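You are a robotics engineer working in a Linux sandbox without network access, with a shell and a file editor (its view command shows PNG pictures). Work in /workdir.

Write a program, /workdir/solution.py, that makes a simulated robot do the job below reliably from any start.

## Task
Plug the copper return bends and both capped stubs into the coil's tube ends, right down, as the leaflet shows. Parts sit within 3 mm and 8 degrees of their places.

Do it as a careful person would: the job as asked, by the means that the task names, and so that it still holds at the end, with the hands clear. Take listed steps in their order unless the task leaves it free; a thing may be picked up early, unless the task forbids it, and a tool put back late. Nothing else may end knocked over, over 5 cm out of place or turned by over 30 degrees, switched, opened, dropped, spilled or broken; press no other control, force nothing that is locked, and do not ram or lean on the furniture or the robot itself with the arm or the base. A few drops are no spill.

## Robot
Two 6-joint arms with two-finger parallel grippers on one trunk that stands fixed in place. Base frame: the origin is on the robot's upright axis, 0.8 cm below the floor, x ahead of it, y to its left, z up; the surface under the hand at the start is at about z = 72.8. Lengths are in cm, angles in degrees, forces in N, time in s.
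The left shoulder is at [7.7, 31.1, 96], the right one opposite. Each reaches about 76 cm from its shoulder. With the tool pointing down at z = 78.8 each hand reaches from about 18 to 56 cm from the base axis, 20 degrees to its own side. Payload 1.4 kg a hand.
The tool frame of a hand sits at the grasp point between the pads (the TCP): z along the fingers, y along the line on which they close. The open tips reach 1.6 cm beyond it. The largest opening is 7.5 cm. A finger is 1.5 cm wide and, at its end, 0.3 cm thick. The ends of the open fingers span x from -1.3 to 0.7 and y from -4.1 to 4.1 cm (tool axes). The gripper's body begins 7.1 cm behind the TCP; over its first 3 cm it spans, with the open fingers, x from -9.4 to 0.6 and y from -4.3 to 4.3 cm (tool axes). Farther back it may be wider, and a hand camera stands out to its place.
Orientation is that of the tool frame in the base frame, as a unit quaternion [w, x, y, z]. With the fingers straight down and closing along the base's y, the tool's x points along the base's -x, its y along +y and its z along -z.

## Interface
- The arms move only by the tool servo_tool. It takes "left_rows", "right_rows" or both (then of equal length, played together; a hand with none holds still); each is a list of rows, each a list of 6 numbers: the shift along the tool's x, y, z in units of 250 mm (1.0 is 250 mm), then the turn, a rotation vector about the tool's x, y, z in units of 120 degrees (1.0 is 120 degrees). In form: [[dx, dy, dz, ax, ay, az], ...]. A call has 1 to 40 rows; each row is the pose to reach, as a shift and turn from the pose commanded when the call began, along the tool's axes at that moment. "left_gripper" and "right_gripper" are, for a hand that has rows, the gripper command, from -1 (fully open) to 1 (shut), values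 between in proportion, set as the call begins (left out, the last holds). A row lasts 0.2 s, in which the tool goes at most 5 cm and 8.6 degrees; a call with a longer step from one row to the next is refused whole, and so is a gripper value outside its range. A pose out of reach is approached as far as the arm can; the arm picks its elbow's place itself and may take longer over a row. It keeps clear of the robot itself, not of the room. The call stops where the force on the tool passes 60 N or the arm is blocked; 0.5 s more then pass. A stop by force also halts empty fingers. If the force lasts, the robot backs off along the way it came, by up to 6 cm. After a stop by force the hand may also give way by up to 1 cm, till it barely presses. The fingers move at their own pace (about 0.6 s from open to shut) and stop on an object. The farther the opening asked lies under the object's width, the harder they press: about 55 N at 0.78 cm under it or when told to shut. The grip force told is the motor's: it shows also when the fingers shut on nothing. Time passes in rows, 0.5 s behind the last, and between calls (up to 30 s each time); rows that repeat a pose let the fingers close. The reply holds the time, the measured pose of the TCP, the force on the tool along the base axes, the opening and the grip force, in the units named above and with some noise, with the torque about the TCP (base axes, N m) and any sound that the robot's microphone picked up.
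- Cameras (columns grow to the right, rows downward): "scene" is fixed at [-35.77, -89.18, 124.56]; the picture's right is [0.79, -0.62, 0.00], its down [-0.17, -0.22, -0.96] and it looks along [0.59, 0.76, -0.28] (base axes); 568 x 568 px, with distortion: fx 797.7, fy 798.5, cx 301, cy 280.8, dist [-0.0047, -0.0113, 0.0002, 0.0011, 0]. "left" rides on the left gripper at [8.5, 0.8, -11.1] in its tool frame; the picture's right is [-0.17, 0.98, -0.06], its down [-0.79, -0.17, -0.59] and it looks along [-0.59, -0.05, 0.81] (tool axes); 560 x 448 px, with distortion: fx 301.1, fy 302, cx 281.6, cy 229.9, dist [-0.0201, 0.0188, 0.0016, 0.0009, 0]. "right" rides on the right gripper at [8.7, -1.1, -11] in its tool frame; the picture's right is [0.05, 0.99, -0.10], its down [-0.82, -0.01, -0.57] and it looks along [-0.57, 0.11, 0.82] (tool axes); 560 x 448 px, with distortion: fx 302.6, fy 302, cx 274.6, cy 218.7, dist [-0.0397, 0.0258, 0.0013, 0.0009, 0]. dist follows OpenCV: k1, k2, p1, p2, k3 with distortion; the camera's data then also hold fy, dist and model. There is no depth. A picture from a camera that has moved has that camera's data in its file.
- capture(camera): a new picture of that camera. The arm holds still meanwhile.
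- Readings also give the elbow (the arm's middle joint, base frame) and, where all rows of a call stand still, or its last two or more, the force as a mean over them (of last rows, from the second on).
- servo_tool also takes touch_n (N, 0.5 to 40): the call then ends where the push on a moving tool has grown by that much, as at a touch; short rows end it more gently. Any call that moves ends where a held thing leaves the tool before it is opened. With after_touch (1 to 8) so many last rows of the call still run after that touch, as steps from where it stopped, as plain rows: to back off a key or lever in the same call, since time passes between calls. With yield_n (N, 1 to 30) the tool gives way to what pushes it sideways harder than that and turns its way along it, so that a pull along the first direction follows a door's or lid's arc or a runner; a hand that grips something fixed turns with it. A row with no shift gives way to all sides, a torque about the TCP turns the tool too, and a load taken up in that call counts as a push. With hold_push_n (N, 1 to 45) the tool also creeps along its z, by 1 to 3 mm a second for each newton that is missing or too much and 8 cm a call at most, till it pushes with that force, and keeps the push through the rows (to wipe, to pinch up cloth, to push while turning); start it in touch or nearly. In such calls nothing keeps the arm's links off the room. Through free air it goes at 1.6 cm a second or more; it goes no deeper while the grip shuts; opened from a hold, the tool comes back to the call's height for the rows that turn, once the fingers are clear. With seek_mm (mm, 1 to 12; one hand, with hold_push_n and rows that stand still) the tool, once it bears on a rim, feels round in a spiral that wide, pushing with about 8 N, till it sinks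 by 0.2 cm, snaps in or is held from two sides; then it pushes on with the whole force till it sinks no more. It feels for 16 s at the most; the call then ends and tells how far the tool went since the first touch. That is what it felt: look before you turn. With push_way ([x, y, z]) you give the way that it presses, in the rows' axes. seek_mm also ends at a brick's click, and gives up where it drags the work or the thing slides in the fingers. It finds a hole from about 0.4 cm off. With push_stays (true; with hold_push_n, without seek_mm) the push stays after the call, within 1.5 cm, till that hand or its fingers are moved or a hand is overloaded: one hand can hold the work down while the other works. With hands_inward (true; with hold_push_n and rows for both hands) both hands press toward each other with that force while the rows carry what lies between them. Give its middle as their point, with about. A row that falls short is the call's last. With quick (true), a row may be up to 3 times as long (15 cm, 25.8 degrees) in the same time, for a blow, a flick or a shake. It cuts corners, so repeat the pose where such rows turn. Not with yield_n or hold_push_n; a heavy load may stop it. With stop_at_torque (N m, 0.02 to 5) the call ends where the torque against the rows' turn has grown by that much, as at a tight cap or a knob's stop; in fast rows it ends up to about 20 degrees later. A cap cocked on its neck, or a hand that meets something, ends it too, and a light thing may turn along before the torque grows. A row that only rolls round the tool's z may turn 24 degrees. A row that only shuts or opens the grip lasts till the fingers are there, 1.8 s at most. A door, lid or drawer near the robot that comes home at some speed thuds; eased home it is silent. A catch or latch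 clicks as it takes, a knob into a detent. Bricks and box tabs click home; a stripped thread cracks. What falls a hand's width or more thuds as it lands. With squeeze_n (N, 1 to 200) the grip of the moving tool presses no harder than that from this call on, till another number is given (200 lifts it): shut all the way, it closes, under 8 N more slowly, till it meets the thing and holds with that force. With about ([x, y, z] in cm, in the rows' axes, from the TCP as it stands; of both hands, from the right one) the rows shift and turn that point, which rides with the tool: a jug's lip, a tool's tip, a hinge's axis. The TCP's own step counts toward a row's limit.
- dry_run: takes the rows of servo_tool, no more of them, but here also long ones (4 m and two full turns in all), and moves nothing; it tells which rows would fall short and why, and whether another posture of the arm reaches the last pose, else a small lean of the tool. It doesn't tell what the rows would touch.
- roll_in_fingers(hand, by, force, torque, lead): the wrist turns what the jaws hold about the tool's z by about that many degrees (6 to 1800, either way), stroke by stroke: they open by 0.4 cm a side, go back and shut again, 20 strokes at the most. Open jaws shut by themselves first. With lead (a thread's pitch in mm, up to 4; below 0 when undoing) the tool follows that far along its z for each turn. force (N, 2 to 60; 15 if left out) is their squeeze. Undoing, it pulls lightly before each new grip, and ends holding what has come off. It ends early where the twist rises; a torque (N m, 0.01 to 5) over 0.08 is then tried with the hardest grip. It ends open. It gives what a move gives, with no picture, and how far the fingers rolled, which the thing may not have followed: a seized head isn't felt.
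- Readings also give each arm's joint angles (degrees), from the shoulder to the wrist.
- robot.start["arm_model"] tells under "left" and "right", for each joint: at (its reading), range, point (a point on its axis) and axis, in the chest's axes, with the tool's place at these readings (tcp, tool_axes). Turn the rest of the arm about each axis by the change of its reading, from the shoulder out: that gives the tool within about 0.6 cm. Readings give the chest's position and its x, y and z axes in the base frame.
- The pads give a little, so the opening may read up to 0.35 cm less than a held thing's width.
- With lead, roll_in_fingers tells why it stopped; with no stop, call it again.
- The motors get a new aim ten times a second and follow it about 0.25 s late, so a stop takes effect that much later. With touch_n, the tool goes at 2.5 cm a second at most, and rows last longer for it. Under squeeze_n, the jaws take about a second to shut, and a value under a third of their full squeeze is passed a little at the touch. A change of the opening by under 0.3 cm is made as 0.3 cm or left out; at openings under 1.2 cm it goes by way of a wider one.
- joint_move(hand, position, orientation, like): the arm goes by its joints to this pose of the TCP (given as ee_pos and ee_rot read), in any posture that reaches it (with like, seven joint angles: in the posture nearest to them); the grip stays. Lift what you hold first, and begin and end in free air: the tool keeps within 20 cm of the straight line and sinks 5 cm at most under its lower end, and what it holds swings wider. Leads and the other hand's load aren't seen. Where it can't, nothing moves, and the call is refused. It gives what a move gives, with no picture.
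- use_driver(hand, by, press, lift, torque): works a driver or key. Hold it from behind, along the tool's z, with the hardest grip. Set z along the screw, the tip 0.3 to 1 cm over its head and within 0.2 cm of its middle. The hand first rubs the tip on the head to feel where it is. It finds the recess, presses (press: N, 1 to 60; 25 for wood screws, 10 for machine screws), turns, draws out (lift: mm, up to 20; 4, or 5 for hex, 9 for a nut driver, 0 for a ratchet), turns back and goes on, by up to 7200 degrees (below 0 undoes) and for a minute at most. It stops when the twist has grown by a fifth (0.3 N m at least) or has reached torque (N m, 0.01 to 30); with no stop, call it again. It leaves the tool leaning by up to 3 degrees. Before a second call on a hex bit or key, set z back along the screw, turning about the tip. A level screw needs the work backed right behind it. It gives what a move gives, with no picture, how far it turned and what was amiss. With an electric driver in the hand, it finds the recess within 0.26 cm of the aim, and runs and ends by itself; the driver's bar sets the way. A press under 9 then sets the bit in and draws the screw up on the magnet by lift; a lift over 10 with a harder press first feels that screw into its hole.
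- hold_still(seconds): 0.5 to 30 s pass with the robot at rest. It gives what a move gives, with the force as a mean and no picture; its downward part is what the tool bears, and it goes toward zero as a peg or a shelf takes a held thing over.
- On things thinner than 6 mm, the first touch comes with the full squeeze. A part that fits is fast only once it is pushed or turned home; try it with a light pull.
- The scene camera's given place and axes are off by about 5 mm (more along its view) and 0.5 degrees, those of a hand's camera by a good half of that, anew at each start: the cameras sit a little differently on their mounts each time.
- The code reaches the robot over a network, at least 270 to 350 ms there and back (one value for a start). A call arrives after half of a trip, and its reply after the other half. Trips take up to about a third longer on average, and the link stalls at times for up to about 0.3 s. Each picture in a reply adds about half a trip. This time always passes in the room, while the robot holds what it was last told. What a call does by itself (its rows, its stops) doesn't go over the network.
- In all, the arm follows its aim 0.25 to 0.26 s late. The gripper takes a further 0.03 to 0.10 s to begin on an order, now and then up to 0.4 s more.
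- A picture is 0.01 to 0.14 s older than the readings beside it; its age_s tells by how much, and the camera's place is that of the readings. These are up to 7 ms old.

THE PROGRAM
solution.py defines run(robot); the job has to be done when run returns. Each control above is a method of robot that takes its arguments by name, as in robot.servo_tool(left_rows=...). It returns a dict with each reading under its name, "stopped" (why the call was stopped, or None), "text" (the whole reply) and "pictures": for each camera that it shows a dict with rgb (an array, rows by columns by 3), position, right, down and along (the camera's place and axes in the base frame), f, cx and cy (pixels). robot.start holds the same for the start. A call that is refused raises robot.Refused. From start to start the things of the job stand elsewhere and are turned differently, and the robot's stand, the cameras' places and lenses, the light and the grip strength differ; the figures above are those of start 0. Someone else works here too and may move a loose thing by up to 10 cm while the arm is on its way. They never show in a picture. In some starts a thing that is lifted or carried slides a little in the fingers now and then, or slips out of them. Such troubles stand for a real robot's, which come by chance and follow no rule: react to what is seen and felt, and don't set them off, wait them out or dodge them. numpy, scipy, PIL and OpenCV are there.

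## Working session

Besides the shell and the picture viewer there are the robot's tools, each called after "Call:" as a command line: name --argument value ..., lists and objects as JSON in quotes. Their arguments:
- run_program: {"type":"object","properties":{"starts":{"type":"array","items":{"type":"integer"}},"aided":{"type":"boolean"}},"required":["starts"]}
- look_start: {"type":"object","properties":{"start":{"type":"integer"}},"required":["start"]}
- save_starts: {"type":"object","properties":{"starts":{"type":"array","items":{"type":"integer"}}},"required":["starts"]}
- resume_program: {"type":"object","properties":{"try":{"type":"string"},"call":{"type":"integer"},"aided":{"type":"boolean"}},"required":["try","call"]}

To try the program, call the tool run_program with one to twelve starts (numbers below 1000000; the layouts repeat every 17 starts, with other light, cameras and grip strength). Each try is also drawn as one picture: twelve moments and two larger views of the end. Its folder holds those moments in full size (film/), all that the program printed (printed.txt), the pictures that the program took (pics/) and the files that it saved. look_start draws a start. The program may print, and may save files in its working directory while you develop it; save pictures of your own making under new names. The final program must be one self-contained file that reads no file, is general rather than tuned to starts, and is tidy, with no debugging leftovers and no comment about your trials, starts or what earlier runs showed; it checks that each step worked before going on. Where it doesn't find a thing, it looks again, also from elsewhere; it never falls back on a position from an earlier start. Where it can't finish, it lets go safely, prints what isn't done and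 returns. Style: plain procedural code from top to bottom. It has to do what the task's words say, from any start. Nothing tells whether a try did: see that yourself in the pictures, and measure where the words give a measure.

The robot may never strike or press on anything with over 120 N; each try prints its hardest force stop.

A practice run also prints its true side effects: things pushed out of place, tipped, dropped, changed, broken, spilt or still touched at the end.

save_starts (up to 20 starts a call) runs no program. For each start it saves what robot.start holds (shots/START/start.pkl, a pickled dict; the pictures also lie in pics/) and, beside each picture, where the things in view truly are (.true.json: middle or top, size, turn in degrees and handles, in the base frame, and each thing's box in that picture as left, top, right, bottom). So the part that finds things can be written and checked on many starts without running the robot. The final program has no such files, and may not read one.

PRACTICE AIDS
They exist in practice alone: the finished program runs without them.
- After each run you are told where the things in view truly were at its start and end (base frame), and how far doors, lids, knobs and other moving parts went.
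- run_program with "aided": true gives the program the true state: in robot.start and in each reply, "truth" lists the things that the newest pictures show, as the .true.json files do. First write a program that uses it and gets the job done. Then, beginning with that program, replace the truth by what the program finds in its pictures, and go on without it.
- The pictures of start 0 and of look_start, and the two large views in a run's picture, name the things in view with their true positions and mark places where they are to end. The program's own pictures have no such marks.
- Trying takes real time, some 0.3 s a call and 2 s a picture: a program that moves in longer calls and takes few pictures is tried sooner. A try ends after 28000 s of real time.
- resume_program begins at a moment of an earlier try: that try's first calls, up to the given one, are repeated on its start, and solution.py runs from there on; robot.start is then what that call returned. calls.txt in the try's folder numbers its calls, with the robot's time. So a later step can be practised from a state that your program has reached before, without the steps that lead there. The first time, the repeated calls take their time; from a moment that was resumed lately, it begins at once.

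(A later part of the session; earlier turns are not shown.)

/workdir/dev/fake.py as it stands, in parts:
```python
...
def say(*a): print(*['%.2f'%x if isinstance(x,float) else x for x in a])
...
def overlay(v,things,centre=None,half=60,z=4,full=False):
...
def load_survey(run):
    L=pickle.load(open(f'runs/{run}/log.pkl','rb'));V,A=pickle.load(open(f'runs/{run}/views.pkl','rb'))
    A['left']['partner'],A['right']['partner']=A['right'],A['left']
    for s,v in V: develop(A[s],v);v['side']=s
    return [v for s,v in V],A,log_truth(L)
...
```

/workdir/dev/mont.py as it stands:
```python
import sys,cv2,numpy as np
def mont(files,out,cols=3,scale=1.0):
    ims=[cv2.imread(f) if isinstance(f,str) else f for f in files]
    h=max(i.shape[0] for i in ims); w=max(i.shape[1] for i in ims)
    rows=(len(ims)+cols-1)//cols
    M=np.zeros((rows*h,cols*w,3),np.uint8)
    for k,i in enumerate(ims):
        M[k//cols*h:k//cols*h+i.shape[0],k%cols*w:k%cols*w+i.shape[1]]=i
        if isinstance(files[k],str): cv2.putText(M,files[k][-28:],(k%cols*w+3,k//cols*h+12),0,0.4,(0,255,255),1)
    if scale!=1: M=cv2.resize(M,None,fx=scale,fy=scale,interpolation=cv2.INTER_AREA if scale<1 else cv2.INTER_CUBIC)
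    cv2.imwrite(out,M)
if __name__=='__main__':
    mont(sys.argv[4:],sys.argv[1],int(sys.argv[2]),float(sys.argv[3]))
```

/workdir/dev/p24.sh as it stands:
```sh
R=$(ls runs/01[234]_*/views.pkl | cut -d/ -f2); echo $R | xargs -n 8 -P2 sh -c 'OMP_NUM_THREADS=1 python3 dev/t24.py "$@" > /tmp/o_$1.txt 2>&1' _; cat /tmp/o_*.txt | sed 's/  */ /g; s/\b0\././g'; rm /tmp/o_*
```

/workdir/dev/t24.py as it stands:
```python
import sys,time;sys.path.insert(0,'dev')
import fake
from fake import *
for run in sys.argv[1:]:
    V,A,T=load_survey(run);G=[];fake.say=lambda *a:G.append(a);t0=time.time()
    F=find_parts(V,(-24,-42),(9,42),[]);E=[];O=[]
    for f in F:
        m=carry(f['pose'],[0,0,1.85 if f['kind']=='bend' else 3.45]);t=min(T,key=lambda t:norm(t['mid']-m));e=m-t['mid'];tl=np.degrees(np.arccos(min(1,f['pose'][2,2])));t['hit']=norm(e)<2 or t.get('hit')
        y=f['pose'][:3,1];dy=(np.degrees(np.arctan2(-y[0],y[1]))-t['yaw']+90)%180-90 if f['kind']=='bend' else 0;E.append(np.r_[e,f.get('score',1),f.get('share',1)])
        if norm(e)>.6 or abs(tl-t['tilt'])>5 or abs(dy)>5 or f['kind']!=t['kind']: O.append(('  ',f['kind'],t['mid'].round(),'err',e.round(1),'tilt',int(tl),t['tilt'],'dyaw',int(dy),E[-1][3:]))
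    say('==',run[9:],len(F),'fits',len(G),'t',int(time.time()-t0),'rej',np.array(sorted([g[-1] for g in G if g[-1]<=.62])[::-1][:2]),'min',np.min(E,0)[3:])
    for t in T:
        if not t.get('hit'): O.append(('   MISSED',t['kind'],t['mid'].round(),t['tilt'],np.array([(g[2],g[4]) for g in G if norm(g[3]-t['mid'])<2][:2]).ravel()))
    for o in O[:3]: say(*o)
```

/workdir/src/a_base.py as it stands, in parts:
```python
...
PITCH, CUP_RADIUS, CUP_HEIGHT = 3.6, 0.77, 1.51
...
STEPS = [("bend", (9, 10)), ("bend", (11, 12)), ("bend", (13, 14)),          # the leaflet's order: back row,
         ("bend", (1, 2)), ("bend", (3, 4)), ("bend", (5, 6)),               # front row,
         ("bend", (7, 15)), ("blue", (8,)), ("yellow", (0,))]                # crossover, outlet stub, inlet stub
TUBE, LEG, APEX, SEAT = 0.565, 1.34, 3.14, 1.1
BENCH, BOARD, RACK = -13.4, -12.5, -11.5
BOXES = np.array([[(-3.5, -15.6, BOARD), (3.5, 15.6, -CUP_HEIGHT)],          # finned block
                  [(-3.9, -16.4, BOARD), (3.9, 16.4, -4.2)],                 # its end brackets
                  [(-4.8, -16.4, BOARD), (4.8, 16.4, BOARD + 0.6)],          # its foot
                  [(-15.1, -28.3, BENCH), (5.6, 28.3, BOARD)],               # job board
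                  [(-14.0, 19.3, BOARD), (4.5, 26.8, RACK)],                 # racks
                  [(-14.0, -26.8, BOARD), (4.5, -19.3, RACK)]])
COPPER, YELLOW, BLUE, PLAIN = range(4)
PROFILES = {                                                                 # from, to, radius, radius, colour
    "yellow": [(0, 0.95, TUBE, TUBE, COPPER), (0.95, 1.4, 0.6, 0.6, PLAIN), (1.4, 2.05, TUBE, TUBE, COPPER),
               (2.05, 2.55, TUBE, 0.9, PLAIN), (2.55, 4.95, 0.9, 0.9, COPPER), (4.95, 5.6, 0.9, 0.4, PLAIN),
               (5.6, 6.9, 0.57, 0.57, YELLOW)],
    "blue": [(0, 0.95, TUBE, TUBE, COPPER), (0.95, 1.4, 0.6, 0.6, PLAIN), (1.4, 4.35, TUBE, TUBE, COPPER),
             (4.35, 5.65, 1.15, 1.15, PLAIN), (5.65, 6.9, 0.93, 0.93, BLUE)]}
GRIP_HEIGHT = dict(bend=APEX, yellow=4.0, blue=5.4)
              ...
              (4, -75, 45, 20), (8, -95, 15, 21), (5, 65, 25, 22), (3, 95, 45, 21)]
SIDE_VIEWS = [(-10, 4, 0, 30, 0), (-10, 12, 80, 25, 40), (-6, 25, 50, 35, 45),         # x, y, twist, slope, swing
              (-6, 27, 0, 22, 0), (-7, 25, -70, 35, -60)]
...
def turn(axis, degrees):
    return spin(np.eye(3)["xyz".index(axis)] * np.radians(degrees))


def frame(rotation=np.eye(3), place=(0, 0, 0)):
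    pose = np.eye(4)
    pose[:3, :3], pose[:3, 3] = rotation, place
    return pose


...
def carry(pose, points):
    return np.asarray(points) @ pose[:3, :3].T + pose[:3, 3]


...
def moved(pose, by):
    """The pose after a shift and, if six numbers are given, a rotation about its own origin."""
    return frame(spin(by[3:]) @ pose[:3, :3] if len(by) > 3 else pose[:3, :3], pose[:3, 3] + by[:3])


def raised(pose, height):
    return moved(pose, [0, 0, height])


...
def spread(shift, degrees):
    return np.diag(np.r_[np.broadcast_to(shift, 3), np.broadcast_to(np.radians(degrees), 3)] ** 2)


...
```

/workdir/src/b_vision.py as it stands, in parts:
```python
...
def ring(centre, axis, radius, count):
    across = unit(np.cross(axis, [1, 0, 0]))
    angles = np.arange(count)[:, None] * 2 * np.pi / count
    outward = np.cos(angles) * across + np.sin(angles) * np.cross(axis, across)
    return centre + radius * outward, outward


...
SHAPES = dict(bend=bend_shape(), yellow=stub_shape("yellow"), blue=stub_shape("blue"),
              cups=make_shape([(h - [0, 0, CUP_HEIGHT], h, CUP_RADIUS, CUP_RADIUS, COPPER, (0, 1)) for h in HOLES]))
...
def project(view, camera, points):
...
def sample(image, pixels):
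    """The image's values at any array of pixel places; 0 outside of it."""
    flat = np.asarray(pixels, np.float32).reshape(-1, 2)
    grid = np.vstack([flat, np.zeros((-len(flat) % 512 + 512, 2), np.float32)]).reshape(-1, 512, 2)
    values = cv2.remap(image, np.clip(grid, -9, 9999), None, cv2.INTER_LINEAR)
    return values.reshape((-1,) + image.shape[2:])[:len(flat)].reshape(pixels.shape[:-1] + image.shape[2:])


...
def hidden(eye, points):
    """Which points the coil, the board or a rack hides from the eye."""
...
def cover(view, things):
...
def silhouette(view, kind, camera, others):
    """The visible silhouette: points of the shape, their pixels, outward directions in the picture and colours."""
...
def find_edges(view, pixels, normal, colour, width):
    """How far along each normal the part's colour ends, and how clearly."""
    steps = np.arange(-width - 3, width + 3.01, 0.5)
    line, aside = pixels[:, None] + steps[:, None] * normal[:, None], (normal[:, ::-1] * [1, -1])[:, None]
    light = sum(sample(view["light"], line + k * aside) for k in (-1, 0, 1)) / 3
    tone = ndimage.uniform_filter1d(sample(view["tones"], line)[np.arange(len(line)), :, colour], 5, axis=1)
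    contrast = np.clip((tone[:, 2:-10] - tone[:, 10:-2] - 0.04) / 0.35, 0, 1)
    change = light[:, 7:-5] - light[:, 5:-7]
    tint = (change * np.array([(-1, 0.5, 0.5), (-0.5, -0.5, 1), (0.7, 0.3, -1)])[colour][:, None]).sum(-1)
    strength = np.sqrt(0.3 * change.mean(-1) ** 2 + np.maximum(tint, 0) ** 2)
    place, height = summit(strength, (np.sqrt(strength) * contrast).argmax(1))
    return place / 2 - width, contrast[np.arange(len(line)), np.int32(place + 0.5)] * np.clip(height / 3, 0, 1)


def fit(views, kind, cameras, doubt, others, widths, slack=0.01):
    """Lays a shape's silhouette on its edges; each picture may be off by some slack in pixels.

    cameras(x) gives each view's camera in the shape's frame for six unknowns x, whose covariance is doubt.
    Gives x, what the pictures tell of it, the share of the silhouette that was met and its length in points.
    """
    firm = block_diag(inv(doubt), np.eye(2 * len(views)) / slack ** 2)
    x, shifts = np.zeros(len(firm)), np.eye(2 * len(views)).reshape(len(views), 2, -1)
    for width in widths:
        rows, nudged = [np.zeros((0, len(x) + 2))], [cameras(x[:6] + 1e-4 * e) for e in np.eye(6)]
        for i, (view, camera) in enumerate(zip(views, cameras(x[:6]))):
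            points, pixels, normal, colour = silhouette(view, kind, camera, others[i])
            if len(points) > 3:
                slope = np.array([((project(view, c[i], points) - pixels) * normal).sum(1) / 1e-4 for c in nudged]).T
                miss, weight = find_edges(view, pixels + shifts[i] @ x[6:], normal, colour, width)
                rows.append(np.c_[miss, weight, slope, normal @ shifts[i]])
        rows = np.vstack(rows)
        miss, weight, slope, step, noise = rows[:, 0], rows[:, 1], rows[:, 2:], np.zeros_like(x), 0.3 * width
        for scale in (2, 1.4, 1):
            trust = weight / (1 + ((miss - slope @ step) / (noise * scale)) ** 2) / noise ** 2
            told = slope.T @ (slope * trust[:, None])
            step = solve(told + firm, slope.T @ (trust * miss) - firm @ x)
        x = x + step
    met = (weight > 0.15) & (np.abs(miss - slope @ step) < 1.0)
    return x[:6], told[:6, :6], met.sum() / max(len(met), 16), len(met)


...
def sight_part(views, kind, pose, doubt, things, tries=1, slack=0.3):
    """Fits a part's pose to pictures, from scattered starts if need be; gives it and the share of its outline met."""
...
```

View /workdir/v/a.png

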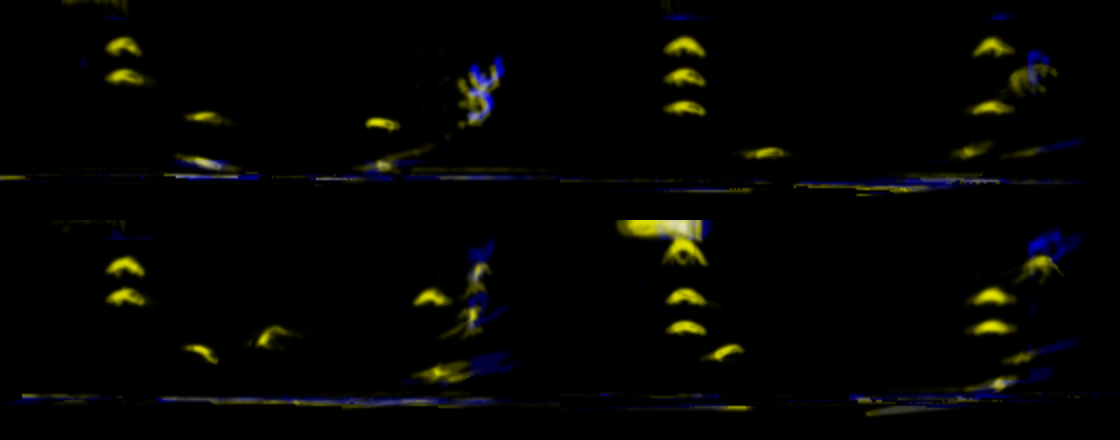

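```bash
cd /workdir && cat > src/e_parts.py <<'E'


# ---------------------------------------------------------------- finding the loose parts

def evidence(views, points):
    """How coppery, yellow and blue each point looks in the pictures that show it."""
    total, shown = np.zeros(points.shape), np.full(points.shape[:-1], 0.5)
    for view in views:
        tones = np.clip((view["tones"] - np.float32([0.6, 0.45, 0.15])) * 2.5, 0, 1)
        tones = cv2.GaussianBlur(cv2.morphologyEx(tones, cv2.MORPH_CLOSE, np.ones((5, 5), np.uint8)), (0, 0), 2)
        pixels = project(view, view["camera"], points)
        visible = sample(1 - view["hand"], pixels) > 0.5
        visible[visible] = ~hidden(view["camera"][:3, 3], points[visible])
        total[visible] += sample(tones, pixels[visible])
        shown += visible
    return total / shown[..., None]


def probes(kind):
    """Points in and round a part, each with a colour and with how much that colour there speaks for the part."""
    if kind == "bend":
        return np.array([(0, radius * np.cos(a), LEG + radius * np.sin(a), COPPER, weight) for radius, weight, angles in
                         ((PITCH / 2, 1 / 7, (90, 0, 30, 60, 120, 150, 180)), (3.6, -0.2, (0, 35, 145, 180)))
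                         for a in np.radians(angles)])
    cap = PROFILES[kind][-1][4]
    return np.array([(0, 0, 6.3, cap, 0.7)] + [(0, 0, z, COPPER, 0.15) for z in (1.8, 2.8, 3.8)] +
                    [(*point, cap, -0.1) for point in ring(np.array([0, 0, 6.3]), [0, 0, 1], 1.9, 6)[0]])


def rests(kind):
    """The ways in which a part may stand or lie on the level 0, each with a mark for how usual it is."""
    leans = [(0, 0, 0.08), (0, 85, 0)]
    if kind == "bend":
        leans[1:] = [(0, 90, 0.05), (14, 0, 0), (0, 78, 0), (0, 102, 0), (12, 90, 0), (-12, 90, 0)]
    turns = [(turn("z", yaw) @ turn("x", x) @ turn("y", y), mark) for x, y, mark in leans
             for yaw in range(0, 360 if x or y else 180 if kind == "bend" else 1, 12)]
    return [(frame(rotation, (0, 0, -(SHAPES[kind]["hulls"] @ rotation[2]).min())), mark) for rotation, mark in turns]


def guess_parts(views, low, high):
    """Kinds and poses of parts that the colours suggest within a rectangle, the likeliest first."""
    cell, guesses = 0.3, []
    grid = np.stack(np.meshgrid(*map(np.arange, (*low, BENCH), (*high, RACK + 7), [cell] * 3), indexing="ij"), -1)
    colours = np.pad(evidence(views, grid), [(0, 20), (0, 20), (0, 20), (0, 0)])
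    for kind in GRIP_HEIGHT:
        points, colour, weights = probes(kind)[:, :3], np.int32(probes(kind)[:, 3]), probes(kind)[:, 4]
        for (rest, mark), level in product(rests(kind), LEVELS):
            pose = moved(rest, [*-carry(rest, points[0])[:2], level])
            x, y, z = np.int32(np.round((carry(pose, points) - [0, 0, BENCH]) / cell)).T
            i, j = np.nonzero(colours[:, :, z[0], colour[0]] > 0.4)
            scores = colours[i[:, None] + x, j[:, None] + y, z, colour] @ weights + mark
            guesses += [(scores[k], mark, kind, moved(pose, [*grid[i[k], j[k], 0, :2], 0]))
                        for k in np.flatnonzero(scores > 0.45)]
    return sorted(guesses, key=lambda guess: -guess[0])


def confirm(views, kind, pose, usual, things):
    """Fits a supposed part to the pictures that show it; gives its pose, the share of its outline met and these."""
    views = [view for view in views if len(silhouette(view, kind, inv(pose) @ view["camera"], 0)[0]) >= 16]
    if len(views) < 2:
        return pose, 0.0, views
    lean = 0.02 if usual else 1
    pose, share = sight_part(views, kind, pose, spread(0.4, (lean, lean, 5)), things, slack=2.5)
    lowest = carry(pose, SHAPES[kind]["hulls"])[..., 2].min()
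    drop = min(np.array(LEVELS) - lowest, key=abs)
    return raised(pose, drop), share - 0.1 * abs(drop), views


def find_parts(views, low, high, known):
    """The parts that the pictures show within a rectangle, besides the known ones."""
    tried, fitted, found = np.full((1, 3), 99.0), [], []
    for score, mark, kind, pose in guess_parts(views, low, high):
        middle = carry(pose, [0, 0, 1.2 if kind == "bend" else 6.3])
        apart = norm(tried - middle, axis=1)
        if len(tried) < 160 and apart.min() > 0.65 and (apart < 2.5).sum() < 6:
            tried = np.vstack([tried, middle])
            pose, share, showing = confirm(views, kind, pose, mark, known)
            say("guess", kind, score, carry(pose, [0, 0, 1.85]), share)
            if share > 0.55:
                fitted.append((share + 0.6 * score + mark / 2 + (kind != "bend"), dict(kind=kind, pose=pose, score=score, share=share), showing))
    for _, part, showing in sorted(fitted, key=lambda entry: -entry[0]):
        fresh = np.mean([1 - cover(view, known + found)[cover(view, [part]) > 0].mean() for view in showing])
        count = [thing["kind"] for thing in known + found].count(part["kind"])
        if fresh > 0.6 and count < [kind for kind, _ in STEPS].count(part["kind"]):
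            found.append(part)
        elif fresh > 0.6: say("extra", part["kind"], part["score"], part["pose"][:3, 3], -part["share"])
    return found
E
sed -i 's/^BENCH, BOARD, RACK = -13.4/BENCH, BOARD, RACK = LEVELS = -13.4/' src/a_base.py
sed -i "s/'rej',np.array(sorted(\[g\[-1\] for g in G if g\[-1\]<=.62\])\[::-1\]\[:2\])/'extra',*[np.r_[g[2],-g[4],g[3][:2].round()] for g in G if g[0]=='extra'][:2]/" dev/t24.py; sh dev/p24.sh
```

```text
== 0 9 fits 159 t 12 extra min [.62 .65]
== 10 5 fits 145 t 11 extra min [.65 .58]
 MISSED bend [-16. 10. -11.] 14 [.69 .45 .67 .42]
 MISSED bend [ -9. 11. -11.] 0 [.56 .45 .54 .45]
 MISSED bend [ -9. -15. -11.] 0 [.77 .46 .73 .47]
== 11 8 fits 159 t 13 extra min [.54 .61]
 MISSED bend [ -6. -18. -11.] 0 [.79 .43 .68 .42]
== 12 8 fits 136 t 9 extra min [.52 .64]
 bend [ -5. -30. -11.] err [-.2 -.1 .4] tilt 0 13 dyaw 1 [.52 .64]
 MISSED bend [ 4. -30. -12.] 99 [.51 .54 .47 .54]
== 13 9 fits 152 t 12 extra min [.58 .64]
== 2 9 fits 146 t 10 extra min [.61 .66]
== 3 8 fits 144 t 11 extra min [.7 .57]
 bend [ 4. 28. -11.] err [-.1 -.4 .4] tilt 0 14 dyaw -7 [.8 .57]
 MISSED bend [ -8. -31. -13.] 91 [.76 .43 .67 .5 ]
== 4 9 fits 160 t 11 extra [ .54 .57 -18. 37. ] min [.66 .61]
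== 6 8 fits 159 t 11 extra min [.57 .68]
 MISSED bend [ . 29. -11.] 14 [.7 .49 .69 .49]
== 8 9 fits 159 t 11 extra min [.63 .57]
 bend [ 3. -30. -11.] err [-.3 . .4] tilt 0 13 dyaw 0 [.64 .63]
== 9 8 fits 159 t 12 extra min [.59 .58]
 MISSED bend [ -1. -29. -12.] 78 [.57 .47 .55 .47]
== 1 8 fits 97 t 9 extra min [.62 .58]
 bend [ 2. -30. -12.] err [-.6 .2 . ] tilt 0 0 dyaw 0 [.62 .85]
 MISSED bend [ -8. 1. -11.] 0 [.51 .54 .46 .52]
== 15 9 fits 151 t 12 extra min [.52 .6 ]
 bend [ 2. -23. -11.] err [-.5 .1 1. ] tilt 0 0 dyaw 0 [.75 .66]
== 16 9 fits 133 t 11 extra min [.45 .67]
== 5 7 fits 159 t 12 extra min [.57 .65]
 MISSED bend [ -9. 14. -11.] 0 [.61 .47 .58 .45]
 MISSED bend [ 3. -31. -11.] 0 []
```

```bash
cd /workdir && cat > dev/t26.py <<'E'
import sys,time;sys.path.insert(0,'dev')
import fake
from fake import *
ims=[]
for run,ps in(('012_start10',[(-9,11),(-9,-15)]),('012_start3',[(-8,-31)])):
  V,A,T=load_survey(run)
  for p in ps:
    p=np.array(p);g=[g for g in guess_parts(V,p-4,p+4) if g[2]=='bend'][0];P,sh,W=confirm(V,'bend',g[3],g[1],[]);o=[];row=[]
    for v in W[:5]:
        Q,s=sight_part([v],'bend',P,spread(.2,.5),[]);o.append(s);row.append(overlay(v,[('bend',Q)],half=40,z=3))
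    ims+=row+[row[0]*0]*(5-len(row));say(g[:2],sh,np.array(o),len(W))
mont(ims,'v/a.png',5)
E
OMP_NUM_THREADS=1 python3 dev/t26.py
```

```text
(np.float64(0.5536801028563748), 0.08) 0.45 [0.37 0.43 0.65 0.48 0.67] 5
(np.float64(0.7880255942931635), 0.08) 0.45 [0.46 0.35 0.6  0.54 0.34] 5
(np.float64(0.7531209626523744), 0.05) 0.65 [0.61 0.65 0.73 0.63] 4
```

View /workdir/v/a.png

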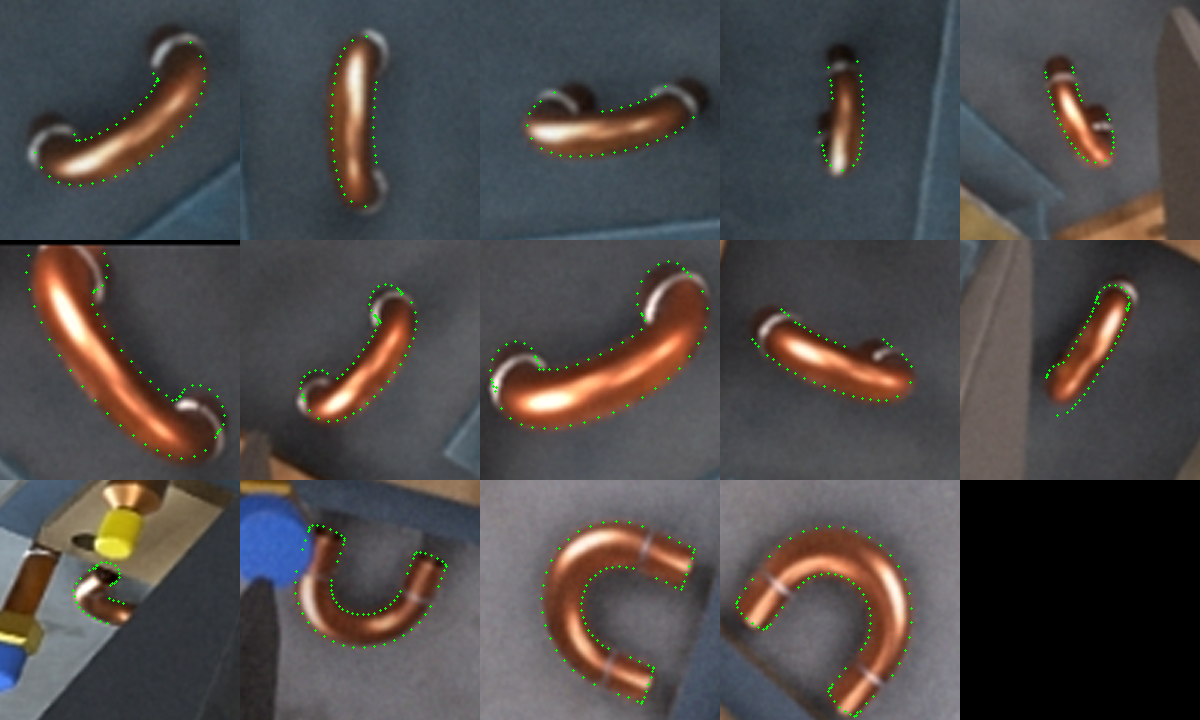

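```bash
cd /workdir && python3 - <<'E'
s=open('src/b_vision.py').read()
s=s.replace('''    """How far along each normal the part's colour ends, and how clearly."""''','''    """How far along each normal the part's colour ends, how clearly, and how much it changes at the pixel itself."""''')
s=s.replace('''    return place / 2 - width, contrast[np.arange(len(line)), np.int32(place + 0.5)] * np.clip(height / 3, 0, 1)''','''    clear = contrast[np.arange(len(line)), np.int32(place + 0.5)] * np.clip(height / 3, 0, 1)
    return np.c_[place / 2 - width, clear, contrast[:, 2 * width]]''')
s=s.replace('''                miss, weight = find_edges(view, pixels + shifts[i] @ x[6:], normal, colour, width)
                rows.append(np.c_[miss, weight, slope, normal @ shifts[i]])
''','''                edges = find_edges(view, pixels + shifts[i] @ x[6:], normal, colour, width)
                rows.append(np.c_[edges, slope, normal @ shifts[i]])
''')
s=s.replace("np.zeros((0, len(x) + 2))","np.zeros((0, len(x) + 3))")
s=s.replace("miss, weight, slope, step, noise = rows[:, 0], rows[:, 1], rows[:, 2:], np.zeros_like(x), 0.3 * width","(miss, weight, contrast), slope, step, noise = rows[:, :3].T, rows[:, 3:], np.zeros_like(x), 0.3 * width")
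s=s.replace("    met = (weight > 0.15) & (np.abs(miss - slope @ step) < 1.0)\n","""    met = np.maximum((weight > 0.15) & (np.abs(miss - slope @ step) < 1.0), 0.8 * contrast * (kind != "cups"))\n""")
open('src/b_vision.py','w').write(s)
E
sh dev/p24.sh
```

```text
== 0 9 fits 159 t 11 extra min [.6 .8]
== 10 9 fits 146 t 10 extra [ .5 .56 -18. -8. ] min [.56 .7 ]
 bend [-16. 10. -11.] err [ .2 .2 -.4] tilt 0 14 dyaw -2 [.69 .78]
 bend [ -7. -30. -13.] err [ .4 -. . ] tilt 90 91 dyaw 47 [.73 .7 ]
== 11 9 fits 159 t 12 extra min [.54 .73]
== 12 9 fits 143 t 8 extra [ .79 .62 -18. -1. ] [ .72 .59 -18. -2. ] min [.51 .72]
 bend [ 4. -30. -12.] err [-.2 -. -.4] tilt 89 99 dyaw 2 [.51 .78]
 bend [ -5. -30. -11.] err [-.2 -.1 .4] tilt 0 13 dyaw 1 [.52 .72]
== 13 9 fits 161 t 10 extra [ .62 .6 -18. -1. ] [ .58 .56 -18. -2. ] min [.58 .84]
== 2 9 fits 146 t 9 extra min [.51 .79]
== 3 9 fits 144 t 11 extra min [.6 .82]
 bend [ 4. 28. -11.] err [ .4 -.3 -.5] tilt 0 14 dyaw -4 [.81 .85]
== 4 9 fits 177 t 12 extra [ .7 .75 -18. 15. ] [ .71 .71 -18. 14. ] min [.66 .8 ]
== 6 9 fits 160 t 10 extra [ .51 .62 -18. -5. ] min [.57 .78]
 bend [ . 29. -11.] err [ .2 -. .4] tilt 0 14 dyaw 0 [.7 .78]
== 8 9 fits 159 t 10 extra min [.63 .81]
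 bend [ 3. -30. -11.] err [-.3 . .4] tilt 0 13 dyaw 0 [.64 .81]
== 9 9 fits 163 t 10 extra [ .51 .67 -19. 40. ] [ .49 .63 -19. 39. ] min [.57 .7 ]
 bend [ -1. -29. -12.] err [-.1 . .3] tilt 89 78 dyaw 0 [.57 .7 ]
== 1 9 fits 97 t 8 extra min [.51 .76]
 bend [ 2. -30. -12.] err [-.6 .2 . ] tilt 0 0 dyaw 0 [.62 .95]
== 15 9 fits 151 t 11 extra min [.52 .73]
 bend [ 2. -23. -11.] err [-.5 .1 1. ] tilt 0 0 dyaw 0 [.75 .79]
== 16 9 fits 133 t 10 extra min [.45 .85]
== 5 8 fits 161 t 11 extra [ .69 .55 -19. -5. ] [ .61 .56 -19. -5. ] min [.57 .77]
 MISSED bend [ 3. -31. -11.] 0 []
```

```bash
cd /workdir && python3 - <<'E'
s=open('src/e_parts.py').read()
old=s[s.index("def probes"):]
new='''def probes(kind, rest):
    """Points in and round a part, each with a colour and with how much that colour there speaks for the part."""
    if kind == "bend":
        inside, around = ([(0, radius * np.cos(a), LEG + radius * np.sin(a)) for a in np.radians(angles)]
                          for radius, angles in ((PITCH / 2, (90, 8, 35, 62, 118, 145, 172)), (3.6, (0, 35, 145, 180))))
        inside += [(0, y, 0.45) for y in (-PITCH / 2, PITCH / 2) if rest[2, 2] < 0.5]
        return np.array([(*p, COPPER, 1 / len(inside)) for p in inside] + [(*p, COPPER, -0.17) for p in around])
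    cap = PROFILES[kind][-1][4]
    return np.array([(0, 0, 6.3, cap, 0.7)] + [(0, 0, z, COPPER, 0.15) for z in (1.8, 2.8, 3.8)] +
                    [(*point, cap, -0.1) for point in ring(np.array([0, 0, 6.3]), [0, 0, 1], 1.9, 6)[0]])


def rests(kind):
    """The poses in which a part may stand or lie on the level 0, flat or across an edge."""
    leans = [(0, 0), (0, 90), (14, 0), (0, 78), (0, 102), (12, 90), (-12, 90)] if kind == "bend" else [(0, 0), (0, 85)]
    turns = [turn("z", yaw) @ turn("x", x) @ turn("y", y) for x, y in leans
             for yaw in range(0, 360 if x or y else 180 if kind == "bend" else 1, 12)]
    return [frame(rotation, (0, 0, -(SHAPES[kind]["hulls"] @ rotation[2]).min())) for rotation in turns]


def oddness(pose):
    """A small penalty for standing on top of a rack, for lying and for leaning."""
    return 0.05 * (pose[2, 3] > RACK - 0.2) + 0.03 * (pose[2, 2] < 0.5) + 0.05 * (np.abs(pose[2, :3]).max() < 0.995)


def guess_parts(views, low, high):
    """Kinds and poses of parts that the colours suggest within a rectangle, the likeliest first."""
    cell, guesses = 0.3, []
    grid = np.stack(np.meshgrid(*map(np.arange, (*low, BENCH), (*high, RACK + 7), [cell] * 3), indexing="ij"), -1)
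    colours = np.pad(evidence(views, grid), [(0, 20), (0, 20), (0, 20), (0, 0)])
    for kind in GRIP_HEIGHT:
        for rest, level in product(rests(kind), LEVELS):
            probe = probes(kind, rest)
            pose, colour = moved(rest, [*-carry(rest, probe[0, :3])[:2], level]), np.int32(probe[:, 3])
            x, y, z = np.int32(np.round((carry(pose, probe[:, :3]) - [0, 0, BENCH]) / cell)).T
            i, j = np.nonzero((colours[:-20, :-20, z[0], colour[0]] > 0.4) & (grid[:, :, 0, 0] > BENCH_EDGE))
            scores = colours[i[:, None] + x, j[:, None] + y, z, colour] @ probe[:, 4] - oddness(pose)
            guesses += [(scores[k], kind, moved(pose, [*grid[i[k], j[k], 0, :2], 0]))
                        for k in np.flatnonzero(scores > 0.33)]
    return sorted(guesses, key=lambda guess: -guess[0])


def fit_resting(views, kind, pose, things):
    """Fits a part without changing its lean and sets it on the nearest level; gives its pose and a mark."""
    pose, share = sight_part(views, kind, pose, spread(0.4, (0.02, 0.02, 5)), things, slack=2.5)
    drop = min(np.array(LEVELS) - carry(pose, SHAPES[kind]["hulls"])[..., 2].min(), key=abs)
    return raised(pose, drop), share - 0.2 * abs(drop) - oddness(pose)


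def find_parts(views, low, high, known):
    """The parts that the pictures show within a rectangle, besides the known ones."""
    tried, fitted, found = np.full((1, 3), 99.0), [], []
    for score, kind, pose in guess_parts(views, low, high):
        middle = carry(pose, [0, 0, 1.2 if kind == "bend" else 6.3])
        apart = norm(tried - middle, axis=1)
        if len(tried) < 160 and apart.min() > 0.65 and (apart < 2.5).sum() < 5:
            tried = np.vstack([tried, middle])
            showing = [view for view in views if len(silhouette(view, kind, inv(pose) @ view["camera"], 0)[0]) >= 16]
            pose, mark = fit_resting(showing, kind, pose, known) if len(showing) > 1 else (pose, 0)
            say("guess", kind, score, carry(pose, [0, 0, 1.85]), mark)
            if mark > 0.55:
                fitted.append((mark + 0.6 * score + (kind != "bend"), kind, pose, showing))
    for score, kind, pose, showing in sorted(fitted, key=lambda entry: -entry[0]):
        things = known + found
        own, taken = (np.array([cover(view, some) for view in showing]) for some in ([dict(kind=kind, pose=pose)], things))
        if (own * taken).sum() < 0.4 * own.sum() and missing(things, kind):
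            leans = [(0, 0), (14, 0), (-14, 0)] if pose[2, 2] > 0.5 else [(0, 0), (0, 12), (0, -12)]
            trials = [pose @ frame(place=(0, 0, LEG)) @ frame(turn("x", x) @ turn("y", y)) @ frame(place=(0, 0, -LEG))
                      for x, y in leans[:3 if kind == "bend" else 1]]
            pose, mark = max((fit_resting(showing, kind, trial, things) for trial in trials), key=lambda fit: fit[1])
            found.append(dict(kind=kind, pose=pose, score=score, share=mark))
        elif (own * taken).sum() < 0.4 * own.sum(): say("extra", kind, score, pose[:3, 3], 0)
    return found


def missing(things, kind):
    """How many parts of a kind the job needs beyond these."""
    return sum(step[0] == kind for step in STEPS) - sum(thing["kind"] == kind for thing in things)
'''
s=s.replace(old,new);open('src/e_parts.py','w').write(s)
s=open('src/a_base.py').read()
s=s.replace("BOXES = np","BENCH_EDGE = -17.2\nBOXES = np")
old=s[s.index("SIDE_VIEWS"):s.index("DOWN =")]
s=s.replace(old,'''SIDE_VIEWS = [(-10, 3, 0, 38, 0), (-10, 8, 40, 10, 0), (-10, 13, 80, 30, 50),          # x, y, twist, slope, swing
              (-6, 26, 50, 42, 55), (-4, 27, 0, 2, 0), (-7, 27, 0, 50, 0), (-6, 26, -70, 38, -60)]
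''')
open('src/a_base.py','w').write(s)
E
sed -i 's/(-24,-42)/(-21,-42)/' dev/t24.py; sh dev/p24.sh
```

```text
== 0 9 fits 127 t 12 extra min [1.18 .73]
== 10 9 fits 107 t 9 extra min [.99 .65]
 bend [ -9. -15. -11.] err [ .1 .1 -.8] tilt 0 0 dyaw 0 [1.19 .78]
 bend [-16. 10. -11.] err [ .2 .2 -.4] tilt 0 14 dyaw -2 [1.11 .74]
 bend [ -3. 23. -11.] err [ .5 .5 -.8] tilt 0 0 dyaw 10 [1.06 .73]
== 11 9 fits 128 t 11 extra min [1.14 .72]
 bend [ -6. -18. -11.] err [-.1 .1 -.4] tilt 13 0 dyaw -1 [1.15 .72]
== 12 9 fits 77 t 6 extra min [.98 .7 ]
 bend [ 4. -30. -12.] err [-.3 -. -.4] tilt 90 99 dyaw 1 [.99 .7 ]
== 13 9 fits 90 t 9 extra min [1.13 .75]
 bend [ -1. -27. -11.] err [-.2 -. -.3] tilt 13 0 dyaw 0 [1.13 .75]
== 2 9 fits 65 t 7 extra min [1.12 .73]
== 3 9 fits 107 t 10 extra min [1.18 .72]
 bend [-13. 18. -11.] err [-.4 -.2 -.3] tilt 14 0 dyaw 0 [1.28 .86]
 bend [ 4. 28. -11.] err [ .4 -.3 -.5] tilt 0 14 dyaw -4 [1.28 .83]
 bend [ 2. -23. -11.] err [-.4 -.5 . ] tilt 28 0 dyaw -4 [1.18 .72]
== 4 9 fits 123 t 11 extra min [1.16 .76]
== 6 9 fits 92 t 9 extra min [1.13 .75]
== 8 9 fits 120 t 10 extra min [1.06 .78]
== 9 9 fits 62 t 7 extra min [.91 .66]
== 1 9 fits 67 t 8 extra min [.97 .81]
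== 15 9 fits 102 t 9 extra min [1.08 .69]
 bend [ 2. -23. -11.] err [-.7 .1 1. ] tilt 0 0 dyaw 1 [1.18 .69]
 bend [-13. 10. -11.] err [-. -.3 -.9] tilt 0 0 dyaw 0 [1.08 .81]
== 16 9 fits 75 t 9 extra min [1.08 .71]
 bend [ 2. -23. -11.] err [-.5 -.3 1. ] tilt 0 0 dyaw 0 [1.15 .71]
== 5 9 fits 96 t 10 extra min [.96 .75]
```

```bash
cd /workdir && python3 - <<'E'
s=open('src/e_parts.py').read()
old=s[s.index("def fit_resting"):s.index("def find_parts")]
new='''def ground(points, boxes, margin):
    inside = (points[:, None, :2] > boxes[:, 0, :2] - margin) & (points[:, None, :2] < boxes[:, 1, :2] + margin)
    return np.where(inside.all(2), boxes[:, 1, 2], BENCH).max(1)


def unrest(kind, pose):
    """How far a part in this pose would float or be sunk.  Upright parts stand in the racks' holes, on the board."""
    own, boxes = SHAPES[kind]["hulls"].reshape(-1, 3), BOXES[2:4 if pose[2, 2] > 0.5 else None]
    points = carry(pose, own)
    gaps = points[:, 2] - ground(points, boxes, 0.3)
    return max(0, gaps[own[:, 1] > 0].min(), gaps[own[:, 1] < 0].min(), (ground(points, boxes, -0.3) - points[:, 2]).max())


def fit_resting(views, kind, pose, things):
    """Fits a part without changing its lean and sets it on the ground; gives its pose and a mark."""
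    pose = sight_part(views, kind, pose, spread(0.4, (0.02, 0.02, 5)), things, slack=2.5)[0]
    drops = np.array(LEVELS) - carry(pose, SHAPES[kind]["hulls"])[..., 2].min()
    cost, drop = min((0.2 * abs(drop) + 0.19 * unrest(kind, raised(pose, drop)), drop) for drop in drops)
    pose, share = sight_part(views, kind, raised(pose, drop), spread((0.3, 0.3, 0.002), (0.02, 0.02, 4)), things, slack=2.5)
    return pose, share - 0.7 * cost - oddness(pose)


'''
s=s.replace(old,new);open('src/e_parts.py','w').write(s)
E
sh dev/p24.sh
```

```text
== 0 9 fits 127 t 19 extra min [1.18 .85]
== 10 8 fits 107 t 13 extra min [.99 .64]
 MISSED bend [ -7. -30. -13.] 91 [.58 .52 .54 .44]
== 11 9 fits 128 t 19 extra min [1.15 .75]
 bend [ -6. -18. -11.] err [ .2 -.1 . ] tilt 0 0 dyaw -7 [1.2 .75]
== 12 9 fits 77 t 10 extra min [.85 .66]
== 13 9 fits 90 t 14 extra min [1.1 .67]
== 2 9 fits 65 t 11 extra min [1.2 .78]
== 3 9 fits 107 t 15 extra min [1.18 .78]
== 4 9 fits 123 t 20 extra min [1.19 .66]
== 6 9 fits 92 t 13 extra min [1.04 .75]
== 8 9 fits 120 t 16 extra min [.99 .82]
== 9 9 fits 62 t 12 extra min [.92 .67]
 bend [ -1. -29. -12.] err [-.1 -. .3] tilt 89 78 dyaw -1 [.92 .67]
== 1 9 fits 67 t 13 extra min [1.08 .8 ]
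== 15 9 fits 102 t 14 extra min [1.06 .59]
 bend [ -2. 23. -11.] err [-.3 .1 . ] tilt 0 0 dyaw -8 [1.28 .59]
== 16 9 fits 75 t 13 extra min [1.07 .81]
== 5 9 fits 96 t 15 extra min [1.15 .77]
```

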